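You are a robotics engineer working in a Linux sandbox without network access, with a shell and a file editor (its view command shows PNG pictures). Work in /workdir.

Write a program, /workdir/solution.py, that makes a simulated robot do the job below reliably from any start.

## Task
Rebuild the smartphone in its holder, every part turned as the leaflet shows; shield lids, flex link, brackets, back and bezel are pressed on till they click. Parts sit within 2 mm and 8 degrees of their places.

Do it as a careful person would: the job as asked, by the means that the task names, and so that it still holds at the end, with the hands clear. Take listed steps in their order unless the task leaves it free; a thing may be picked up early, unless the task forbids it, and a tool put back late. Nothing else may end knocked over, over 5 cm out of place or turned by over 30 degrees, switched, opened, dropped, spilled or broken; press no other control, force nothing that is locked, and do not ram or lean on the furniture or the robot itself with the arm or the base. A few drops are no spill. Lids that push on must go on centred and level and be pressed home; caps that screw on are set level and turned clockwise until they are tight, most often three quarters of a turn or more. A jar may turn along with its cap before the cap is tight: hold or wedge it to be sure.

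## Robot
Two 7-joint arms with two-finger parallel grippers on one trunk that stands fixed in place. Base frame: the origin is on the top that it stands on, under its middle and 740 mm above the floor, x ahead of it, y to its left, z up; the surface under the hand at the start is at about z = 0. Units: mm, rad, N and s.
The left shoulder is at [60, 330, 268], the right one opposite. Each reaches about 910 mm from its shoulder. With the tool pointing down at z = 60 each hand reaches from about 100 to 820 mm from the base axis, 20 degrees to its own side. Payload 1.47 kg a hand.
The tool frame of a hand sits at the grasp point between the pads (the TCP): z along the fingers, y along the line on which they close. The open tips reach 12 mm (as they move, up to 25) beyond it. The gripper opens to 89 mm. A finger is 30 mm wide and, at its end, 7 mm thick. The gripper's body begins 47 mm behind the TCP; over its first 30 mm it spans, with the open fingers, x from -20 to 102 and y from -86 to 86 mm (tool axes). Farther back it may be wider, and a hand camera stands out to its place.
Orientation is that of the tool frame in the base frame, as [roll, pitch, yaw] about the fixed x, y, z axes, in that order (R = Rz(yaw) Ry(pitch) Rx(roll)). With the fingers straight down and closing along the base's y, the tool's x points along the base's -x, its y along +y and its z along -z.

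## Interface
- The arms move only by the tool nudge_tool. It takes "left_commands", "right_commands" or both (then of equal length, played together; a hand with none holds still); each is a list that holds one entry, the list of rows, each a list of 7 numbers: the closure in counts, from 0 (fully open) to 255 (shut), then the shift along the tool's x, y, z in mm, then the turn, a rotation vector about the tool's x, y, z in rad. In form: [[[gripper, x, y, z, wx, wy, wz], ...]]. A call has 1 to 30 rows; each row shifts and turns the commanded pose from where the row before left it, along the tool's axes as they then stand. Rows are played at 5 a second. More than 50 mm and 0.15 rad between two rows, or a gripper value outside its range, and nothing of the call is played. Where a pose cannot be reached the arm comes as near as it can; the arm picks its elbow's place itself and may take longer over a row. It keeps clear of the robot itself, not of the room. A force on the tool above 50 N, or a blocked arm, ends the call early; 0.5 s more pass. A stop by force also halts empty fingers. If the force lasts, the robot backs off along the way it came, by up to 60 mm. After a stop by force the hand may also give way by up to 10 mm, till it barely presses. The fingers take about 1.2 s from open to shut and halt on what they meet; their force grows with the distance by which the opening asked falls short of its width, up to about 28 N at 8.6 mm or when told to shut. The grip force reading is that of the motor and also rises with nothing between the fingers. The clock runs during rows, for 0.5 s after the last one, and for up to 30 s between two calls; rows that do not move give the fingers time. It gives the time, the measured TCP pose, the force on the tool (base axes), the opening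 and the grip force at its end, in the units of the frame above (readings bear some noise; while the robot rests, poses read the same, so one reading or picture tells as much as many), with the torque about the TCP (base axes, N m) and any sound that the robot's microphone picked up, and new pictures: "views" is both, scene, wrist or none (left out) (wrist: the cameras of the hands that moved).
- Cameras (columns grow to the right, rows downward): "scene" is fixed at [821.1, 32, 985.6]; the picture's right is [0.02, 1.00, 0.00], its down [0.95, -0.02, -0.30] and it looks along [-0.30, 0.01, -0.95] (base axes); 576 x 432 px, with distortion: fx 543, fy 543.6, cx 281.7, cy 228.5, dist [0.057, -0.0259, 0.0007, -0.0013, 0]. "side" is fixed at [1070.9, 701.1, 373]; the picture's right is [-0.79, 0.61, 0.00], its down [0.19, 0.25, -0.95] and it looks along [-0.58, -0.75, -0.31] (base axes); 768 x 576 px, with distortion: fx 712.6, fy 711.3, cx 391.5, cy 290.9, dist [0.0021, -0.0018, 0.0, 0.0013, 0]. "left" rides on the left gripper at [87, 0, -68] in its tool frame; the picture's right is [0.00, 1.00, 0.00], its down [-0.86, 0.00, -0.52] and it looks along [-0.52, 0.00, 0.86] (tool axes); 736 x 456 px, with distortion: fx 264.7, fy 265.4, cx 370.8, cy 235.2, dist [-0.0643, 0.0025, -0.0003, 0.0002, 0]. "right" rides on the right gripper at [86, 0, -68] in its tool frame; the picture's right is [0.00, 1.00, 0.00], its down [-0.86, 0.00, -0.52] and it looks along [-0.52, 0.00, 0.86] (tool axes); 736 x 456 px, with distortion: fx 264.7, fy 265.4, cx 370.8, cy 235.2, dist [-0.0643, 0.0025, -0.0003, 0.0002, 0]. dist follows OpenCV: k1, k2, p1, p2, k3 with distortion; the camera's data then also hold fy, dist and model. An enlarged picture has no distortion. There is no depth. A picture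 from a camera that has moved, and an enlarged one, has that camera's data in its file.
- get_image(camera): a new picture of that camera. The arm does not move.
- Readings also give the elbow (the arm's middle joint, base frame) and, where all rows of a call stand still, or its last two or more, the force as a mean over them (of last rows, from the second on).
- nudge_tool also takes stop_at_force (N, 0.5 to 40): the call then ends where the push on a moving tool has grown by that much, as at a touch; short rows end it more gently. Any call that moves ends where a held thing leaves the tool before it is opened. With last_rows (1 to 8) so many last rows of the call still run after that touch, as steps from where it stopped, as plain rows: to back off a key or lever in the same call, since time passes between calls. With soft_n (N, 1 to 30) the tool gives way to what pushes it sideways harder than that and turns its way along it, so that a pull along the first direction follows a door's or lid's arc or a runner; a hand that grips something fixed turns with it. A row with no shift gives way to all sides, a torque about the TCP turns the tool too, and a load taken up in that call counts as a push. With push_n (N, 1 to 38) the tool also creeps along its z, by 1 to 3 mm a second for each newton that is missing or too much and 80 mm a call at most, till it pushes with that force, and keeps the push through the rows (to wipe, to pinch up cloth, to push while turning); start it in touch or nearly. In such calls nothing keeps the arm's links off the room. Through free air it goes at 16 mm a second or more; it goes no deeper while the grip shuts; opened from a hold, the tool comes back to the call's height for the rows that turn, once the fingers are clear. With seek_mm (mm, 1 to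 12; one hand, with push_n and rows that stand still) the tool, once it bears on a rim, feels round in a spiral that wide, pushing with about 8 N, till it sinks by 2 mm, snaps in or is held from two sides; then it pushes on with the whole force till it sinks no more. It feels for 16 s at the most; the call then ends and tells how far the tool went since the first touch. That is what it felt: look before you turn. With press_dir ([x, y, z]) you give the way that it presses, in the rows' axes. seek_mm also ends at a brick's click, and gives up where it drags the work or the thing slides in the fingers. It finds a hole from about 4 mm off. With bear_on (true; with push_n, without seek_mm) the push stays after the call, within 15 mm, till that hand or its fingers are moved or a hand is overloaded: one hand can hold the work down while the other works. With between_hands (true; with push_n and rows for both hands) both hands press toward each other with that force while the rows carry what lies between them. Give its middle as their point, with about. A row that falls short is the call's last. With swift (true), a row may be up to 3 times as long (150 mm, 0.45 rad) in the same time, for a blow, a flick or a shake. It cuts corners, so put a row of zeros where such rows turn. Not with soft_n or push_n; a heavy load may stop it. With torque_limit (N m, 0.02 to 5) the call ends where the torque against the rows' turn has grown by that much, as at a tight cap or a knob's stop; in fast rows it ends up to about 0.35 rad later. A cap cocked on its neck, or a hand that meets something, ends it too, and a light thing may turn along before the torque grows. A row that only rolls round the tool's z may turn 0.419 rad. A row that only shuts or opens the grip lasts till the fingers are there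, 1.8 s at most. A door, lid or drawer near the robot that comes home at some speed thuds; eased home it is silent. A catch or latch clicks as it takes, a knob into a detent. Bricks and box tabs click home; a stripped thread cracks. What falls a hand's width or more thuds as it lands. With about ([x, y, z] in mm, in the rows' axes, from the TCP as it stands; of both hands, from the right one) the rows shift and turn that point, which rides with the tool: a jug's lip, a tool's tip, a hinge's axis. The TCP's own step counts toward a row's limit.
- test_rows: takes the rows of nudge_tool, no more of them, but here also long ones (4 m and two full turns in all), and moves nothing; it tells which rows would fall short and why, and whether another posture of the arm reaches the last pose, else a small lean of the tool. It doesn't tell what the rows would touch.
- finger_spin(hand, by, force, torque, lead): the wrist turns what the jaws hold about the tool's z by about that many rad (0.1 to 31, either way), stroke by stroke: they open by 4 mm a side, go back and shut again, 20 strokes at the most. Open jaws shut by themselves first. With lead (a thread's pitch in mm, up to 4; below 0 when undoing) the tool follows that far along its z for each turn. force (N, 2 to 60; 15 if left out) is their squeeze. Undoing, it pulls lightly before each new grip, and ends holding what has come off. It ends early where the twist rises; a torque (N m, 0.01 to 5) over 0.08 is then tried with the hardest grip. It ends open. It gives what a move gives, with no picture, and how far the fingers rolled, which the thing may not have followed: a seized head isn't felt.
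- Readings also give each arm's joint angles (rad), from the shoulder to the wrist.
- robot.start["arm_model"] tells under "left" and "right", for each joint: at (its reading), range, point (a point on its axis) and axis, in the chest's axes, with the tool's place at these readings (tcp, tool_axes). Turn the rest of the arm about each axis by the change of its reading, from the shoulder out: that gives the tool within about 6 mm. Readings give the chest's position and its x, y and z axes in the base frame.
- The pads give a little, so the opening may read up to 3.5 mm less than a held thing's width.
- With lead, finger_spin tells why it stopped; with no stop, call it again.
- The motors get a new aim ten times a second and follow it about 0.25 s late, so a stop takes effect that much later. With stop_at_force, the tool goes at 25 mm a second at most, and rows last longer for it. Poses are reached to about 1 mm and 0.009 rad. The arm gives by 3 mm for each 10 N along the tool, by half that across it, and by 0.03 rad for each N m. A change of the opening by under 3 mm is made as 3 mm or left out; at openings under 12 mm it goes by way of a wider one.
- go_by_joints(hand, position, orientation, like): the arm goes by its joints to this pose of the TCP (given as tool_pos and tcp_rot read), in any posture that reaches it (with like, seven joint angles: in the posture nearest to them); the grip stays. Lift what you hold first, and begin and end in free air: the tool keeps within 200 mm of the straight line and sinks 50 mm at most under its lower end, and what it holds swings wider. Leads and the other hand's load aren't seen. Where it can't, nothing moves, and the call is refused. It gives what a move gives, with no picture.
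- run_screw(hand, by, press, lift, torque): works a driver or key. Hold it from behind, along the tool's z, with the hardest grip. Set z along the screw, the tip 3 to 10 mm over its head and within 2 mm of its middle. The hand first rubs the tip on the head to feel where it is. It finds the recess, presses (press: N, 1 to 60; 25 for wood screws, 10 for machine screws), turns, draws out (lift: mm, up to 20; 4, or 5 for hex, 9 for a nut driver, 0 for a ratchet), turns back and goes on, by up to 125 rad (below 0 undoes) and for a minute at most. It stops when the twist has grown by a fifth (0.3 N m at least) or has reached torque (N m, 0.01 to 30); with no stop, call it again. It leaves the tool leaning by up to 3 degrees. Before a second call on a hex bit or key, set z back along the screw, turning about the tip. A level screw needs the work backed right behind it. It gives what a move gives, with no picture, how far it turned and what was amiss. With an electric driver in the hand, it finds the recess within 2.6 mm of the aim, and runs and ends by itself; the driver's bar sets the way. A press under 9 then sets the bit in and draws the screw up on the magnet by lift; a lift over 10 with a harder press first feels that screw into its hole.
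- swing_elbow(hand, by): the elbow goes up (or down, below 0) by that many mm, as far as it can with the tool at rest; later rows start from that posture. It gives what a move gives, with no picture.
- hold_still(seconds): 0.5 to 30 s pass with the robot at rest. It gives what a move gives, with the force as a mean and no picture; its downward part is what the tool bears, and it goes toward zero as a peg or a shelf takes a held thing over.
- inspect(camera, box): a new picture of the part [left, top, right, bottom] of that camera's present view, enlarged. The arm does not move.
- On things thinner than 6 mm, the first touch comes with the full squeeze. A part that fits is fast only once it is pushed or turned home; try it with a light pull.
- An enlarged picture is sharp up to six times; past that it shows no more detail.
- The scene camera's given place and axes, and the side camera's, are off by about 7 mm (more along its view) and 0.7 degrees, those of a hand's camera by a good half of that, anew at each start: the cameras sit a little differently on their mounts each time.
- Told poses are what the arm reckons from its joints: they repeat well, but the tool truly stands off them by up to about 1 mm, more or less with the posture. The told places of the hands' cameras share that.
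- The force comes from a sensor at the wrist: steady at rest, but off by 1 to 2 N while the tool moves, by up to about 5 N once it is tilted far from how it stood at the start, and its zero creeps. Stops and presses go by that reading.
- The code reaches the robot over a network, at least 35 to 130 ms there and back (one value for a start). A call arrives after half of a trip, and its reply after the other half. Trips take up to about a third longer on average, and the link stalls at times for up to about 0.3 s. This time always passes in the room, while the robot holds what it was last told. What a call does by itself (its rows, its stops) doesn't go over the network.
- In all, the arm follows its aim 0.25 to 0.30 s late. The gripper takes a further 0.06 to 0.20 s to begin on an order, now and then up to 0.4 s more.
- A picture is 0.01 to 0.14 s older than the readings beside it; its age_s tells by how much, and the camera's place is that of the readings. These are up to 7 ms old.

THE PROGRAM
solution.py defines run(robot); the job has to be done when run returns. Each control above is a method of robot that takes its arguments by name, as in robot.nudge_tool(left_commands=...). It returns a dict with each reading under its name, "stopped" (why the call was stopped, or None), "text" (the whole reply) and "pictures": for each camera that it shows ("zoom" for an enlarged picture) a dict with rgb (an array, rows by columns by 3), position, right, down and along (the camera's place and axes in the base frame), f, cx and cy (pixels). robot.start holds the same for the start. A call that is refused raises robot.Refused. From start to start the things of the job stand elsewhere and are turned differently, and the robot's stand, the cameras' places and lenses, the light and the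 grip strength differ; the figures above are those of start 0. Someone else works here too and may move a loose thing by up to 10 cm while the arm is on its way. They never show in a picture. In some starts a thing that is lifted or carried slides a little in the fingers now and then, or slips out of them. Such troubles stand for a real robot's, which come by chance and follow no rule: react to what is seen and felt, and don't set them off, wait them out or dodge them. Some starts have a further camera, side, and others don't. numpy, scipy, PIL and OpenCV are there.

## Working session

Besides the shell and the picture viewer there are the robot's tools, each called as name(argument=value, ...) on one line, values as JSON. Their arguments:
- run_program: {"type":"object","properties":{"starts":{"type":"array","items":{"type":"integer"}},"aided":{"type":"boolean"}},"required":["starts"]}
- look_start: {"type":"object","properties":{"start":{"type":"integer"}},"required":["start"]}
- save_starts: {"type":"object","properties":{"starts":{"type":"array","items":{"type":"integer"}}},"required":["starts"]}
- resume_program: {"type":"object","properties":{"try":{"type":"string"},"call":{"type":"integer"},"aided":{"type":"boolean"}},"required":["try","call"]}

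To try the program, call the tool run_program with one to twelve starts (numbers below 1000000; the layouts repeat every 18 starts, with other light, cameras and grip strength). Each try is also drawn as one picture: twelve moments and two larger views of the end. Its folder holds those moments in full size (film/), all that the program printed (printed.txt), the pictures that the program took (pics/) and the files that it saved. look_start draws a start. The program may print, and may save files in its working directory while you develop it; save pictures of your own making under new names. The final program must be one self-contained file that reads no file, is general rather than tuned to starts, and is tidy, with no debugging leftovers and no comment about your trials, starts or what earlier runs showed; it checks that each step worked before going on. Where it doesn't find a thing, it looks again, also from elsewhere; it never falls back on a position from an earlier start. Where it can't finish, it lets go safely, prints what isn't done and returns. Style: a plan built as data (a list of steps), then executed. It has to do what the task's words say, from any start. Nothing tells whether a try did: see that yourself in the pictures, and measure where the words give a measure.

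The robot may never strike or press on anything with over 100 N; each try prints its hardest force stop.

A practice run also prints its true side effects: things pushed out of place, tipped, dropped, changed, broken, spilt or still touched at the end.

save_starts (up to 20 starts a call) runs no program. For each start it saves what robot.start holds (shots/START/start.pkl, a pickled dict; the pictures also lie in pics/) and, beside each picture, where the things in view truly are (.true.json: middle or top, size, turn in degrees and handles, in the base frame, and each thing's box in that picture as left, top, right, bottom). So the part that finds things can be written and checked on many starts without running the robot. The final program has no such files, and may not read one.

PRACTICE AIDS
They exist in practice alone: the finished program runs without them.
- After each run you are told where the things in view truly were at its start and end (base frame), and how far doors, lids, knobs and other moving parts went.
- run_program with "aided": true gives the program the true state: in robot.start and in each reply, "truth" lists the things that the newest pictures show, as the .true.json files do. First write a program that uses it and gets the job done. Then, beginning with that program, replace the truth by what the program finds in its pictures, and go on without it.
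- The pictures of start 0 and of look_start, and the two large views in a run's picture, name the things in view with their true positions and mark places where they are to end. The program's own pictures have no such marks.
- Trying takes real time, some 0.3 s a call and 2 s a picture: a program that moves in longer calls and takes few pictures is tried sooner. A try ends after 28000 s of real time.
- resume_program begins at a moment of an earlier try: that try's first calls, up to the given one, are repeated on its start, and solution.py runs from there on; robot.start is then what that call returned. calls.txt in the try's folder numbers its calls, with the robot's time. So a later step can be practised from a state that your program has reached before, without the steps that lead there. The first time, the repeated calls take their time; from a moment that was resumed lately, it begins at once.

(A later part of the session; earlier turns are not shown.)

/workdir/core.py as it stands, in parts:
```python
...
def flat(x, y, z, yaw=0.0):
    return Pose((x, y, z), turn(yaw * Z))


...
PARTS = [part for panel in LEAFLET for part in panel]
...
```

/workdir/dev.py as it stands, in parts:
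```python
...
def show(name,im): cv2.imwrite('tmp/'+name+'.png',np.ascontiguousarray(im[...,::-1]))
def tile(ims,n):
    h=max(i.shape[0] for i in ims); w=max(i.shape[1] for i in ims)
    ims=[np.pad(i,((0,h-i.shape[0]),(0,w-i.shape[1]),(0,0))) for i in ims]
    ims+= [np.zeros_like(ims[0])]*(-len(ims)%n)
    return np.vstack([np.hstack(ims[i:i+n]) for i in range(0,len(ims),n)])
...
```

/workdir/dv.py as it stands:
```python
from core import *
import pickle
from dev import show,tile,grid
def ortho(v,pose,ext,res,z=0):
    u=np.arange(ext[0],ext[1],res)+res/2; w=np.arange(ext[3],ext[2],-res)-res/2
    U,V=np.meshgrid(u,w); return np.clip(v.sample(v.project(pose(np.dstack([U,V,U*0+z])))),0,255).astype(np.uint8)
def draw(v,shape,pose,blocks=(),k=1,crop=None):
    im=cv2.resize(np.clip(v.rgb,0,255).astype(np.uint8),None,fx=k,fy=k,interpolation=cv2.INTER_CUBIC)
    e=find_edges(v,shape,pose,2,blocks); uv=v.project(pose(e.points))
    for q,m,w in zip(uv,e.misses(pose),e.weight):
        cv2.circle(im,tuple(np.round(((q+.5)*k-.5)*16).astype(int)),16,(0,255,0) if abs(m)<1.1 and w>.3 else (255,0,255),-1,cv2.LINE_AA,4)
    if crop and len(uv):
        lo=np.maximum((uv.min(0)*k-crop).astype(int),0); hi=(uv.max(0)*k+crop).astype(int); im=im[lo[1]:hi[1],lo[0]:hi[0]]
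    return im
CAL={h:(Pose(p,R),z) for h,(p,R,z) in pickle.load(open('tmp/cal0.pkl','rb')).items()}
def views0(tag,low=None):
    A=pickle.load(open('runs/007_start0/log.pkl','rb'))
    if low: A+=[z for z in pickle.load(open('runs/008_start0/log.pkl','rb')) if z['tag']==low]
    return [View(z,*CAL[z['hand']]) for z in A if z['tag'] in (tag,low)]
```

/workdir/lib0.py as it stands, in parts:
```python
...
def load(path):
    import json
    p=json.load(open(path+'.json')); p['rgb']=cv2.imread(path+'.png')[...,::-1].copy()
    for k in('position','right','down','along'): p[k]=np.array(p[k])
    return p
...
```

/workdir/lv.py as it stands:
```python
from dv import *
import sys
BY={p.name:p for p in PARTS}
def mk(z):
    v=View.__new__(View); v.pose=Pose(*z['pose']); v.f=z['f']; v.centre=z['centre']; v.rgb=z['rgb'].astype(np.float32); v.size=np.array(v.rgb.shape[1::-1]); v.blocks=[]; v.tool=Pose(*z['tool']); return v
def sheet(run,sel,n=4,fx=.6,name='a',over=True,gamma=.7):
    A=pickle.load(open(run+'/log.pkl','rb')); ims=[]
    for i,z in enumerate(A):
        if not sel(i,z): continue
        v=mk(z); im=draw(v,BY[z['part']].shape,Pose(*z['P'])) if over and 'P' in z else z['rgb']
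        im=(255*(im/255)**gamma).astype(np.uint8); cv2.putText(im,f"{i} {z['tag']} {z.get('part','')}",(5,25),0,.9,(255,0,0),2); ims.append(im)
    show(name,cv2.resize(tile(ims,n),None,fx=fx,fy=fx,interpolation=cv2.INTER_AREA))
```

View /workdir/start0/pics/000_scene.png

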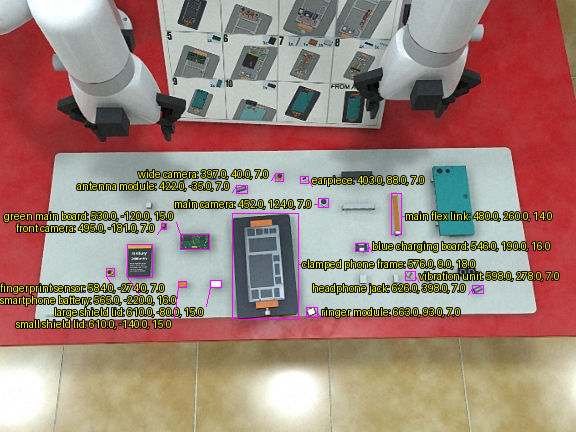

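View /workdir/tmp/leaf_a.png

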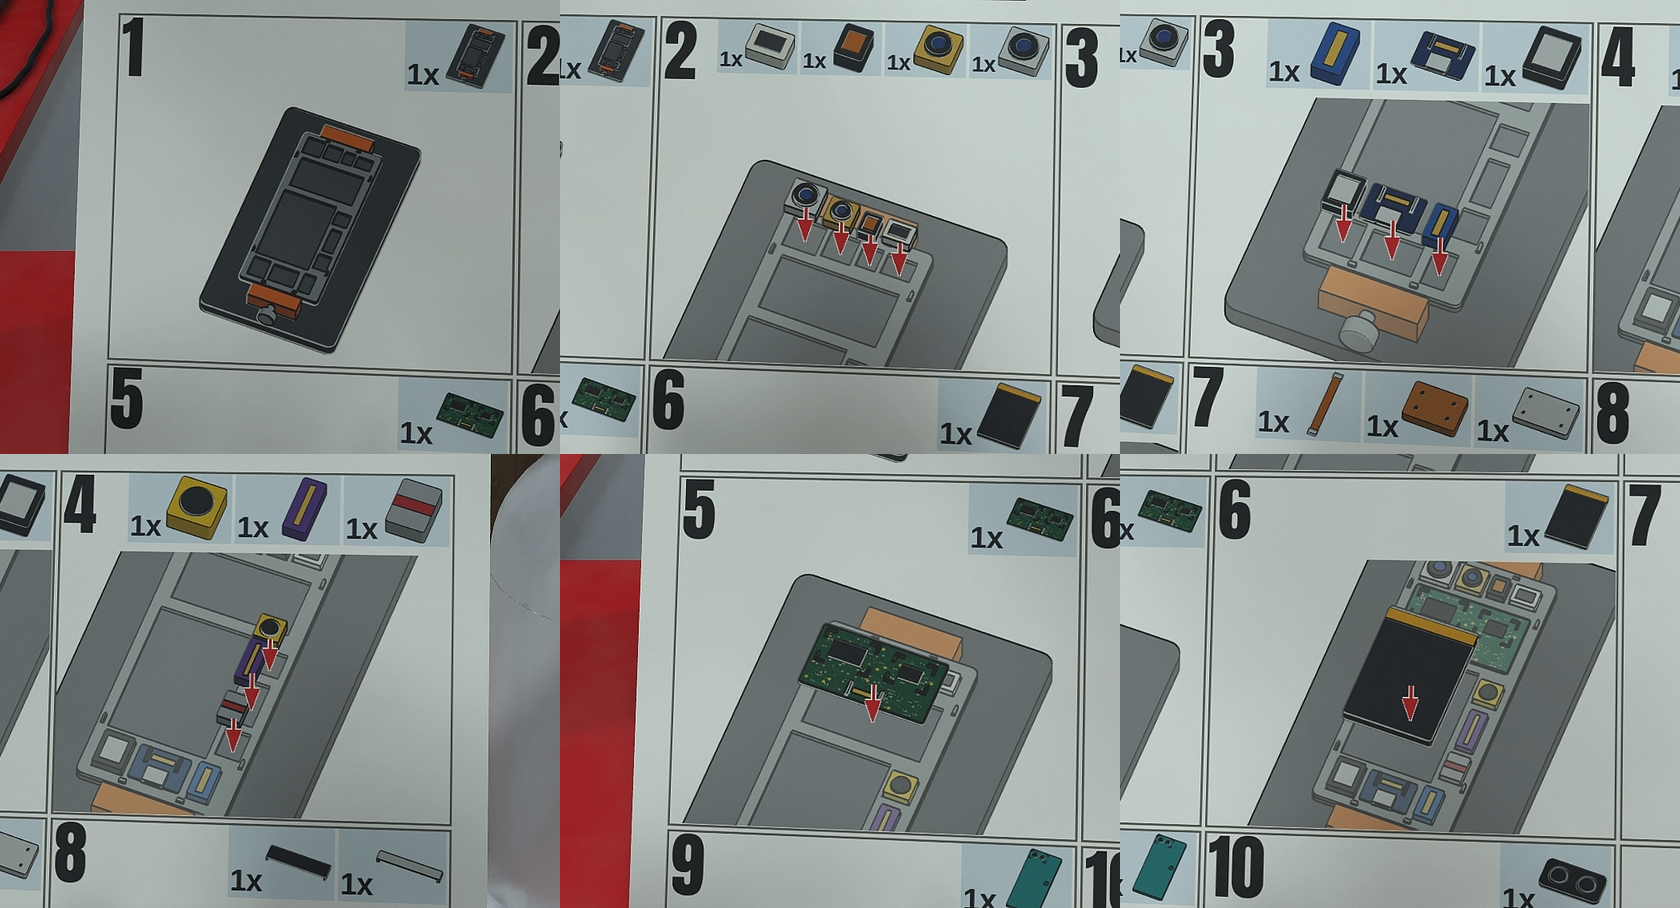

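```bash
cd /workdir; ls runs runs/018*; python -c "
from lv import *
A=pickle.load(open('runs/018_start0/log.pkl','rb')); print([(i,z['tag']) for i,z in enumerate(A)])
sheet('runs/018_start0',lambda i,z:i<4,n=2,fx=.9)"
```

```text
runs:
002_start0
003_start0
004_start0
005_start0
006_start0
007_start0
008_start0
009_start0
010_start0
011_start0
012_start0
012_start2
012_start4
013_start0
014_start0
015_start0
016_start0
017_start0
018_start0

runs/018_start0:
calls.txt
film
film.png
log.pkl
pics
printed.txt
solution.py
[(0, 'held'), (1, 'over'), (2, 'over'), (3, 'over'), (4, 'over'), (5, 'over')]
```

View /workdir/tmp/a.png

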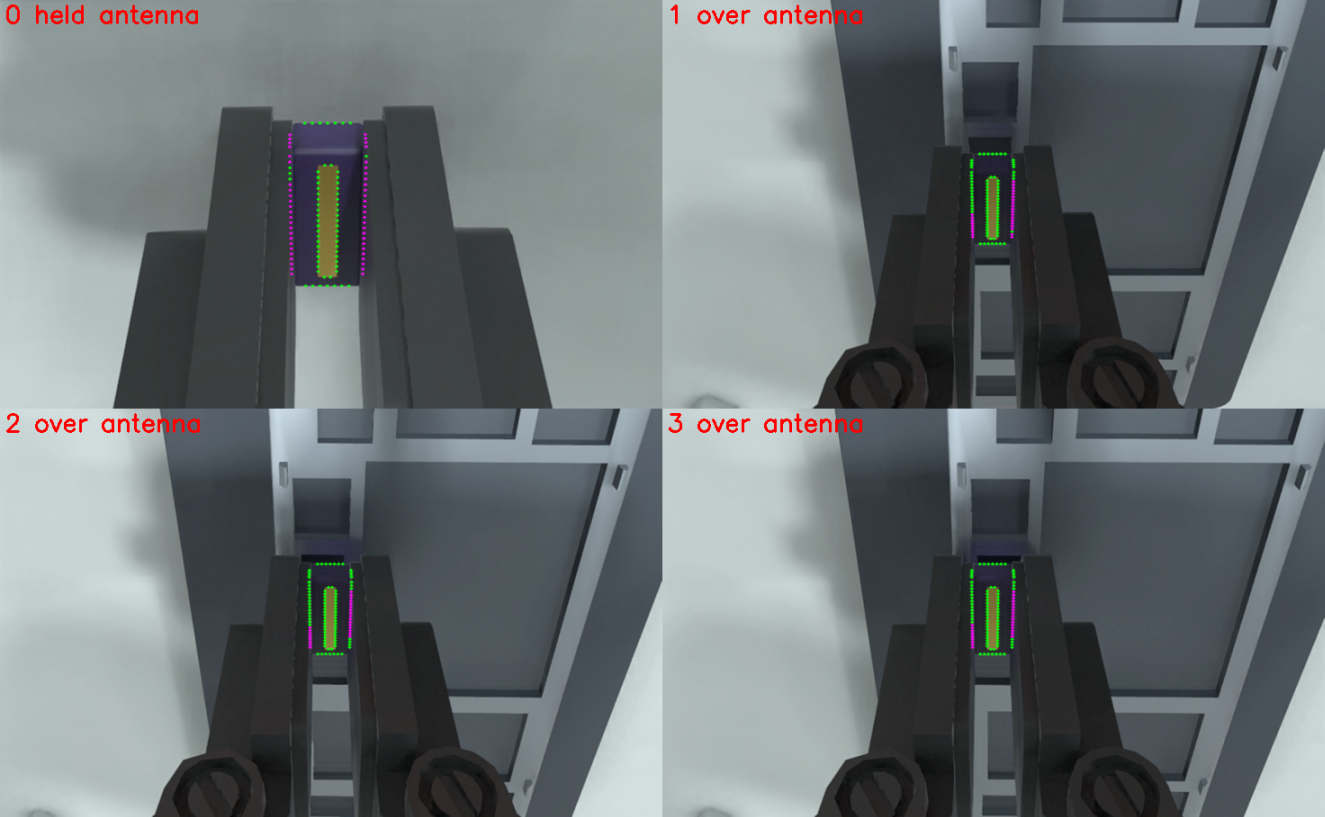

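View /workdir/tmp/leaf_b.png

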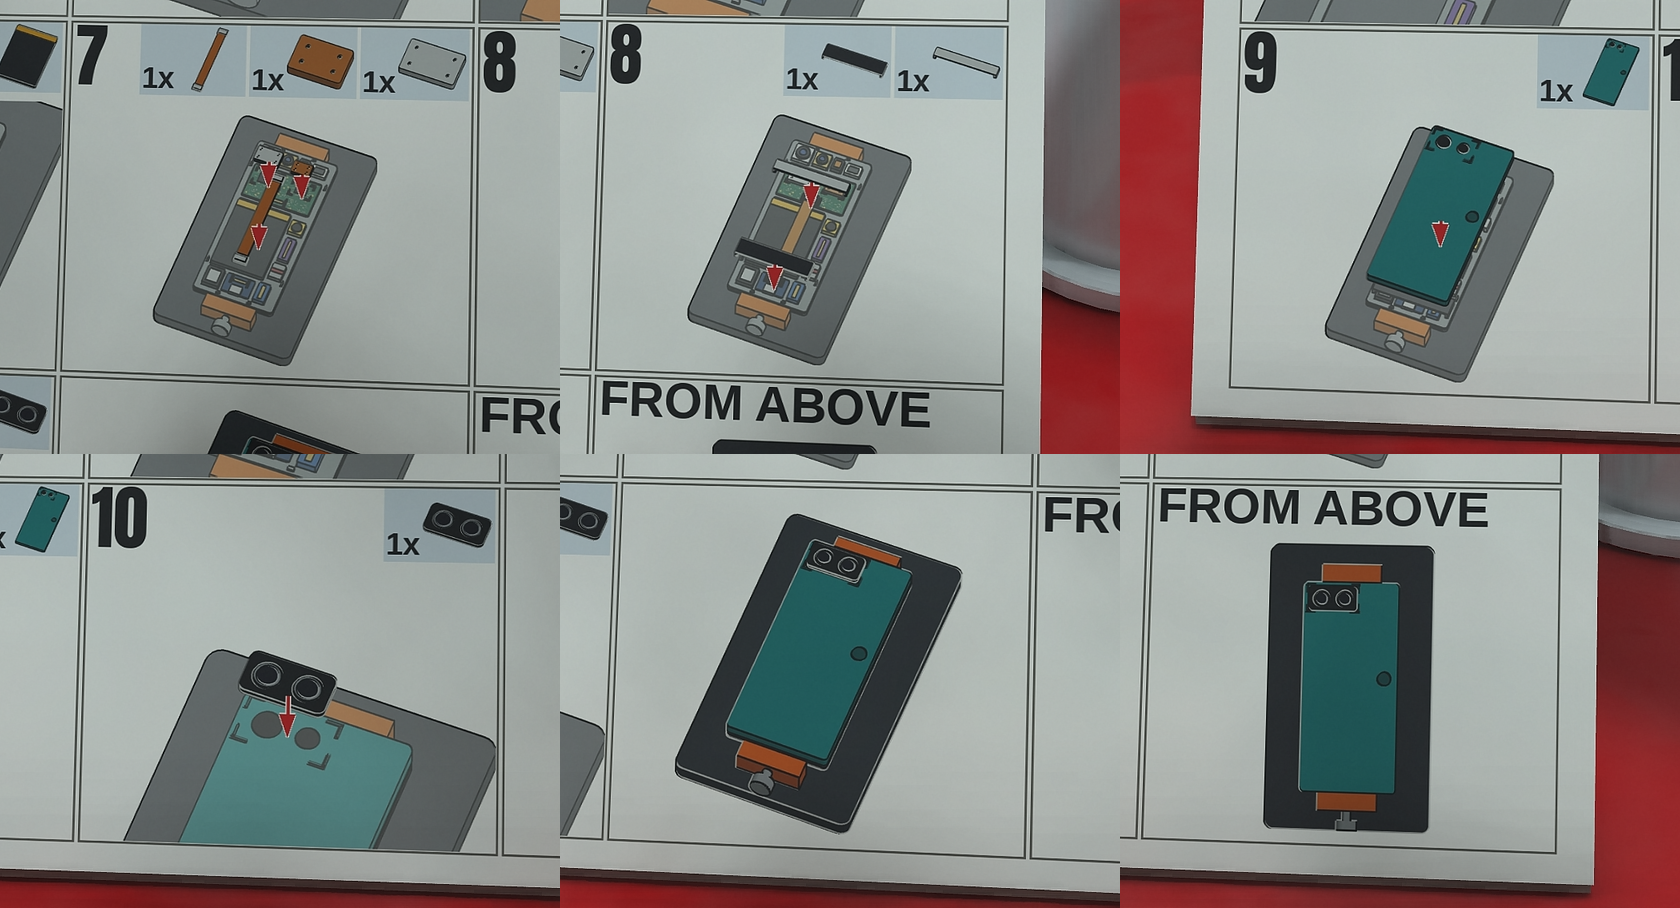

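```bash
cd /workdir; for r in 002 003 004 005; do echo $r; ls runs/${r}_start0/pics | head -50 | tr '\n' ' '; echo; grep -c inspect runs/${r}_start0/calls.txt; done; grep inspect runs/002_start0/calls.txt | head -30; python - <<'E'
import pickle,numpy as np
for s in range(18):
    d=pickle.load(open(f'shots/{s}/start.pkl','rb')); p=d['pictures']['scene']
    print(s,np.round(p['position']),np.round(p['along'],2),p['rgb'].shape,round(p['f']),list(d['pictures']), d['left_tool_pos'],d['right_tool_pos'])
E
```

```text
002
000_left.json 000_left.png 000_right.json 000_right.png 000_scene.json 000_scene.png 000_side.json 000_side.png 001_zoom.json 001_zoom.png 002_zoom.json 002_zoom.png 003_zoom.json 003_zoom.png 004_zoom.json 004_zoom.png 005_zoom.json 005_zoom.png 006_zoom.json 006_zoom.png 007_zoom.json 007_zoom.png 008_zoom.json 008_zoom.png 009_zoom.json 009_zoom.png 
9
003
000_left.json 000_left.png 000_right.json 000_right.png 000_scene.json 000_scene.png 000_side.json 000_side.png 005_left.json 005_left.png 005_scene.json 005_scene.png 006_zoom.json 006_zoom.png 007_zoom.json 007_zoom.png 008_zoom.json 008_zoom.png 009_zoom.json 009_zoom.png 010_zoom.json 010_zoom.png 011_zoom.json 011_zoom.png 012_zoom.json 012_zoom.png 013_zoom.json 013_zoom.png 014_zoom.json 014_zoom.png 015_zoom.json 015_zoom.png 016_zoom.json 016_zoom.png 017_zoom.json 017_zoom.png 
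12
004
000_left.json 000_left.png 000_right.json 000_right.png 000_scene.json 000_scene.png 000_side.json 000_side.png 005_left.json 005_left.png 005_scene.json 005_scene.png 
0
005
000_left.json 000_left.png 000_right.json 000_right.png 000_scene.json 000_scene.png 000_side.json 000_side.png 005_left.json 005_left.png 006_zoom.json 006_zoom.png 007_left.json 007_left.png 008_zoom.json 008_zoom.png 009_left.json 009_left.png 011_zoom.json 011_zoom.png 012_left.json 012_left.png 013_zoom.json 013_zoom.png 014_left.json 014_left.png 015_zoom.json 015_zoom.png 016_left.json 016_left.png 018_zoom.json 018_zoom.png 019_left.json 019_left.png 020_zoom.json 020_zoom.png 021_left.json 021_left.png 022_zoom.json 022_zoom.png 023_left.json 023_left.png 025_zoom.json 025_zoom.png 026_left.json 026_left.png 027_zoom.json 027_zoom.png 028_left.json 028_left.png 
12
1 0.1 s inspect
2 0.2 s inspect
3 0.4 s inspect
4 0.5 s inspect
5 0.6 s inspect
6 0.7 s inspect
7 0.9 s inspect
8 1.0 s inspect
9 1.1 s inspect
0 [821.  32. 986.] [-0.3   0.01 -0.95] (432, 576, 3) 543 ['scene', 'right', 'left', 'side'] [404.0, 226.8, 276.1] [428.0, -175.9, 260.3]
1 [ 984. -638.  601.] [-0.48  0.66 -0.57] (432, 576, 3) 524 ['scene', 'right', 'left', 'side'] [384.2, 76.9, 313.8] [499.8, -366.5, 254.4]
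2 [1003.  756.  614.] [-0.44 -0.7  -0.56] (432, 576, 3) 561 ['scene', 'right', 'left', 'side'] [354.2, 167.2, 351.5] [427.8, -177.3, 259.3]
3 [1078. -526.  623.] [-0.64  0.53 -0.56] (432, 576, 3) 595 ['scene', 'right', 'left', 'side'] [382.4, 86.4, 304.7] [549.7, -330.9, 305.6]
4 [1076.  757.  622.] [-0.48 -0.67 -0.56] (432, 576, 3) 540 ['scene', 'right', 'left', 'side'] [434.3, 160.0, 247.1] [440.1, -142.2, 288.3]
5 [ 912. -437.  713.] [-0.45  0.54 -0.71] (432, 576, 3) 571 ['scene', 'right', 'left', 'side'] [410.6, 214.1, 254.3] [450.9, -103.7, 257.3]
6 [1086. -660.  348.] [-0.63  0.74 -0.24] (432, 576, 3) 575 ['scene', 'right', 'left', 'side'] [363.7, 144.2, 312.5] [412.0, -211.7, 258.9]
7 [ 914. -469.  709.] [-0.44  0.62 -0.65] (432, 576, 3) 536 ['scene', 'right', 'left', 'side'] [390.0, 249.2, 342.7] [382.8, -82.4, 284.8]
8 [ 960. -504.  695.] [-0.48  0.58 -0.65] (432, 576, 3) 541 ['scene', 'right', 'left', 'side'] [380.4, 93.3, 347.5] [418.5, -197.7, 262.5]
9 [1212. -501.  455.] [-0.74  0.56 -0.37] (432, 576, 3) 594 ['scene', 'right', 'left', 'side'] [375.8, 111.1, 323.5] [439.3, -262.3, 262.0]
10 [1073. -610.  461.] [-0.61  0.69 -0.4 ] (432, 576, 3) 562 ['scene', 'right', 'left', 'side'] [383.9, 75.2, 343.9] [338.2, -198.6, 355.3]
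11 [ 940. -514.  637.] [-0.48  0.65 -0.58] (432, 576, 3) 588 ['scene', 'right', 'left', 'side'] [376.1, 269.9, 304.6] [369.1, -130.8, 328.7]
12 [ 783. -580.  674.] [-0.32  0.68 -0.66] (432, 576, 3) 541 ['scene', 'right', 'left', 'side'] [428.1, 175.8, 287.3] [366.0, -138.6, 339.9]
13 [ 914.   42. 1003.] [-0.42 -0.08 -0.9 ] (432, 576, 3) 599 ['scene', 'right', 'left', 'side'] [390.3, 35.6, 319.6] [418.2, -281.6, 331.8]
14 [ 909. -465.  767.] [-0.45  0.48 -0.76] (432, 576, 3) 536 ['scene', 'right', 'left', 'side'] [420.1, 193.9, 247.5] [443.4, -131.6, 270.3]
15 [ 820. -541.  576.] [-0.38  0.74 -0.56] (432, 576, 3) 530 ['scene', 'right', 'left', 'side'] [384.5, 257.1, 324.5] [448.4, -114.3, 260.5]
16 [ 919. -481.  648.] [-0.44  0.67 -0.6 ] (432, 576, 3) 599 ['scene', 'right', 'left', 'side'] [425.8, 307.8, 259.3] [369.4, -130.5, 304.2]
17 [ 855. -448.  788.] [-0.32  0.61 -0.73] (432, 576, 3) 522 ['scene', 'right', 'left', 'side'] [335.3, 201.9, 354.0] [452.7, -92.3, 251.0]
```

```bash
cd /workdir; python - <<'E'
from dv import *
A=pickle.load(open('runs/007_start0/log.pkl','rb')); print([(i,z['tag']) for i,z in enumerate(A)])
B=pickle.load(open('runs/008_start0/log.pkl','rb')); print([(i,z['tag']) for i,z in enumerate(B)])
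ims=[z['rgb'] for z in B[:15]]
show('a',cv2.resize(tile(ims,4),None,fx=.55,fy=.55,interpolation=cv2.INTER_AREA))
E
```

```text
[(0, 'frame'), (1, 'frame'), (2, 'frame'), (3, 'frame'), (4, 'frame'), (5, 'frame'), (6, 'frame'), (7, 'wide camera'), (8, 'earpiece'), (9, 'ringer module'), (10, 'main camera'), (11, 'blue charging board'), (12, 'black'), (13, 'silver'), (14, 'main flex link'), (15, 'vibration unit'), (16, 'back'), (17, 'bezel'), (18, 'headphone jack'), (19, 'wide camera'), (20, 'earpiece'), (21, 'ringer module'), (22, 'main camera'), (23, 'blue charging board'), (24, 'black'), (25, 'silver'), (26, 'main flex link'), (27, 'vibration unit'), (28, 'back'), (29, 'bezel'), (30, 'headphone jack'), (31, 'wide camera'), (32, 'earpiece'), (33, 'ringer module'), (34, 'main camera'), (35, 'blue charging board'), (36, 'black'), (37, 'silver'), (38, 'main flex link'), (39, 'vibration unit'), (40, 'back'), (41, 'bezel'), (42, 'headphone jack'), (43, 'frame'), (44, 'frame'), (45, 'frame'), (46, 'frame'), (47, 'frame'), (48, 'frame'), (49, 'frame'), (50, 'fingerprint sensor'), (51, 'smartphone battery'), (52, 'front camera'), (53, 'small shield lid'), (54, 'green main board'), (55, 'large shield lid'), (56, 'antenna module'), (57, 'fingerprint sensor'), (58, 'smartphone battery'), (59, 'front camera'), (60, 'small shield lid'), (61, 'green main board'), (62, 'large shield lid'), (63, 'antenna module'), (64, 'fingerprint sensor'), (65, 'smartphone battery'), (66, 'front camera'), (67, 'small shield lid'), (68, 'green main board'), (69, 'large shield lid'), (70, 'antenna module')]
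[(0, 'back'), (1, 'back'), (2, 'back'), (3, 'back'), (4, 'flex'), (5, 'silver'), (6, 'black'), (7, 'silver'), (8, 'black'), (9, 'bezel'), (10, 'charge'), (11, 'frame'), (12, 'frame'), (13, 'frame'), (14, 'board'), (15, 'finger'), (16, 'own'), (17, 'finger'), (18, 'own'), (19, 'finger'), (20, 'own'), (21, 'finger'), (22, 'own'), (23, 'finger'), (24, 'own'), (25, 'finger'), (26, 'own'), (27, 'finger'), (28, 'own')]
```

View /workdir/tmp/a.png

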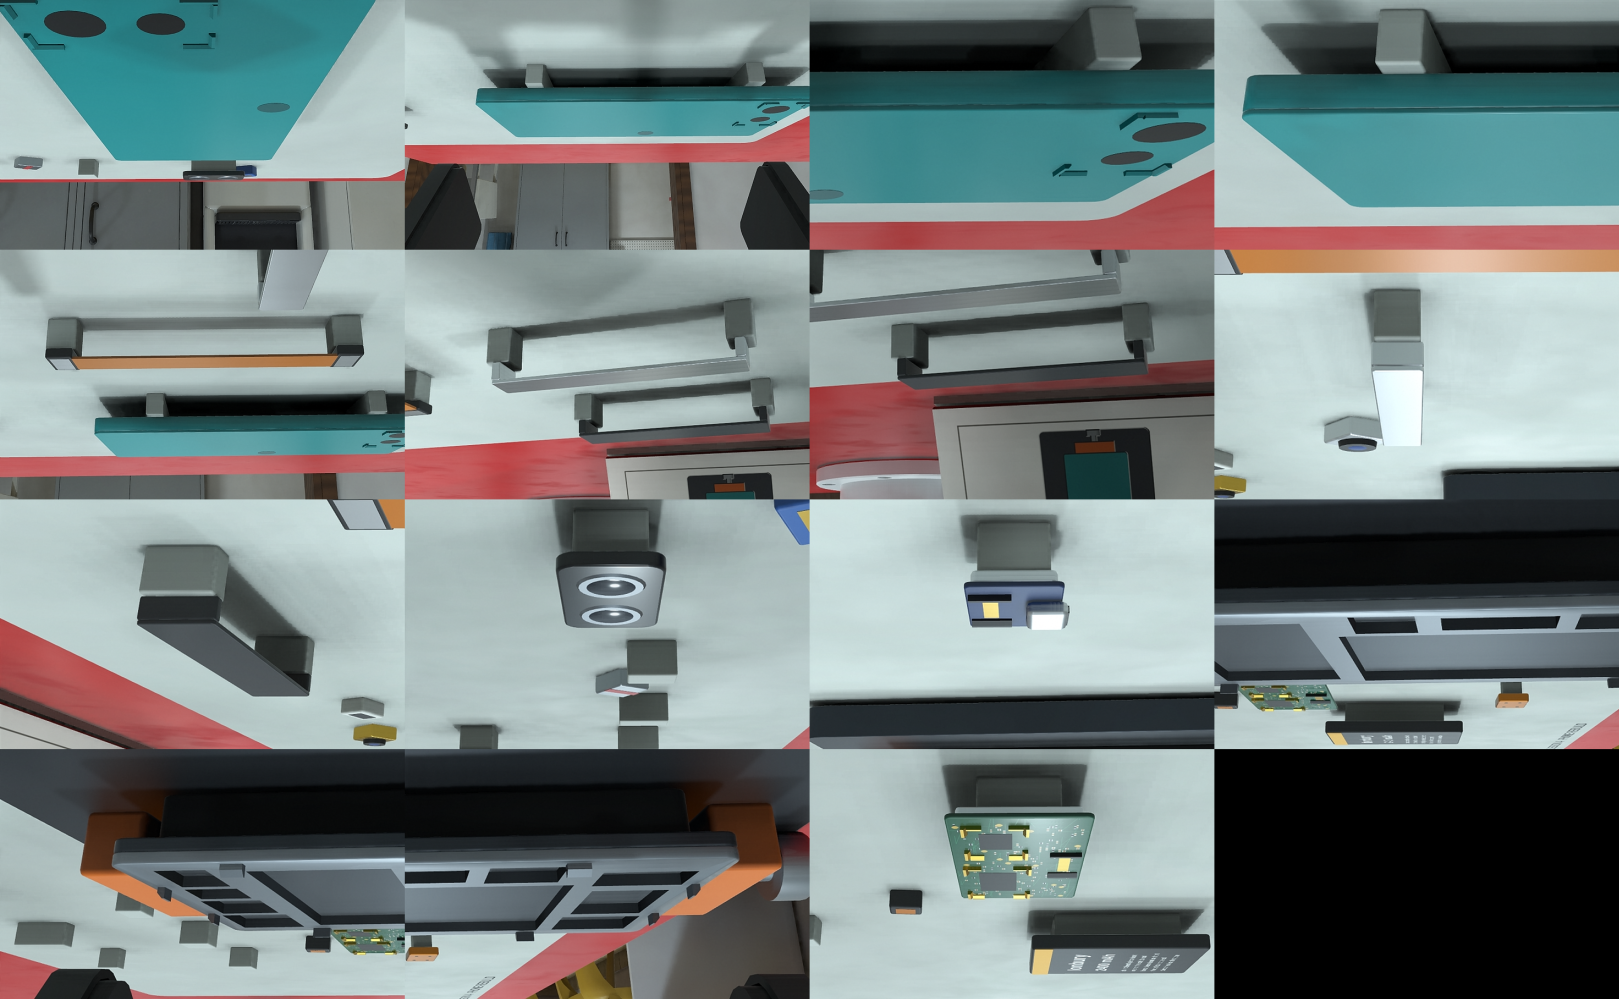

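```bash
cd /workdir; grep -h -i -o "stopped[^']*'[^']*'" runs/01[4-8]*/printed.txt | sort | uniq -c | head; grep -h -i "left the\|leaves\|held thing" runs/01*/printed.txt | head -3; sed -n 1,30p runs/018_start0/calls.txt; python - <<'E'
from core import *
import json,glob
L=np.array([60,330,268.]);R=np.array([60,-330,268.])
for s in range(18):
    d=json.load(open(f'shots/{s}/pics/000_scene.true.json')) if glob.glob(f'shots/{s}/pics/000_scene.true.json') else None
    T=d if isinstance(d,list) else d.get('things',d)
    f=[t for t in T if 'frame' in t['name']][0]; F=flat(*f['centre'][:2],30.4,np.radians(f['yaw']))
    P=np.array([F((*p.seat[:2],24+247)) for p in PARTS])
    print(s,f['centre'],f['yaw'],'L',np.round(np.linalg.norm(P-L,axis=1).max()),'R',np.round(np.linalg.norm(P-R,axis=1).max()), 'parts',[(t['name'][:6],round(min(np.linalg.norm(np.r_[t['centre'][:2],275]-S) for S in (L,R)))) for t in T if min(np.linalg.norm(np.r_[t['centre'][:2],275]-S) for S in (L,R))>660])
E
```

```text
 depth 1.6 under 99 w 0.0 f 21.8 fz 2.5 up 0.9 | w 0.0 f 21.1 rise -0.0 tilt 0.5 s 0.05 stopped in row 3 (left hand): the held thing left the tool; the commanded pose is now the measured one
 depth 1.5 under 99 w 0.0 f 22.3 fz 2.3 up 0.5 | w 0.0 f 21.4 rise -0.5 tilt 3.2 s 0.16 stopped in row 3 (left hand): the held thing left the tool; the commanded pose is now the measured one
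 depth 1.4 under 99 w 0.0 f 22.2 fz 5.2 up 2.5 | w 0.0 f 22.4 rise 0.0 tilt 0.6 s 0.30 stopped in row 3 (left hand): the held thing left the tool; the commanded pose is now the measured one
1 2.9 s nudge_tool
2 5.5 s nudge_tool
3 5.6 s inspect
4 9.3 s nudge_tool
5 9.4 s inspect
6 12.4 s nudge_tool
7 12.5 s inspect
8 15.6 s nudge_tool
9 15.7 s inspect
10 19.3 s nudge_tool
11 19.4 s inspect
12 22.7 s nudge_tool
13 23.0 s inspect
14 24.6 s swing_elbow
15 25.7 s hold_still
16 32.2 s nudge_tool
17 32.3 s inspect
18 33.7 s nudge_tool
19 33.8 s inspect
20 34.9 s nudge_tool
21 37.2 s nudge_tool
22 38.4 s nudge_tool
23 39.5 s nudge_tool
24 40.8 s nudge_tool
25 40.9 s inspect
26 42.0 s nudge_tool
27 43.2 s nudge_tool
28 44.5 s nudge_tool
29 44.6 s inspect
30 48.0 s nudge_tool
0 [576.0, 9.0, 18.0] 94.0 L 667.0 R 677.0 parts []
1 [485.0, 0.0, 18.0] 90.0 L 597.0 R 596.0 parts [('headph', 661)]
2 [534.0, 82.0, 18.0] -74.0 L 593.0 R 691.0 parts []
3 [475.0, 33.0, 18.0] -84.0 L 570.0 R 612.0 parts []
4 [485.0, 100.0, 18.0] 90.0 L 544.0 R 660.0 parts []
5 [533.0, 82.0, 18.0] -96.0 L 597.0 R 684.0 parts [('wide c', 703)]
6 [490.0, -12.0, 18.0] 68.0 L 611.0 R 583.0 parts []
7 [485.0, 100.0, 18.0] 90.0 L 544.0 R 660.0 parts []
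8 [561.0, -38.0, 18.0] -94.0 L 683.0 R 641.0 parts []
9 [488.0, -64.0, 18.0] 89.0 L 639.0 R 563.0 parts [('earpie', 688)]
10 [494.0, 21.0, 18.0] -102.0 L 596.0 R 613.0 parts []
11 [500.0, 116.0, 18.0] 85.0 L 551.0 R 679.0 parts [('main c', 686)]
12 [500.0, 79.0, 18.0] 84.0 L 568.0 R 654.0 parts []
13 [485.0, 0.0, 18.0] 90.0 L 597.0 R 596.0 parts [('main c', 663), ('ringer', 677)]
14 [485.0, 50.0, 18.0] 90.0 L 569.0 R 627.0 parts [('ringer', 669)]
15 [485.0, 100.0, 18.0] 90.0 L 544.0 R 660.0 parts []
16 [485.0, 150.0, 18.0] 90.0 L 523.0 R 695.0 parts []
17 [522.0, 80.0, 18.0] -96.0 L 589.0 R 674.0 parts []
```

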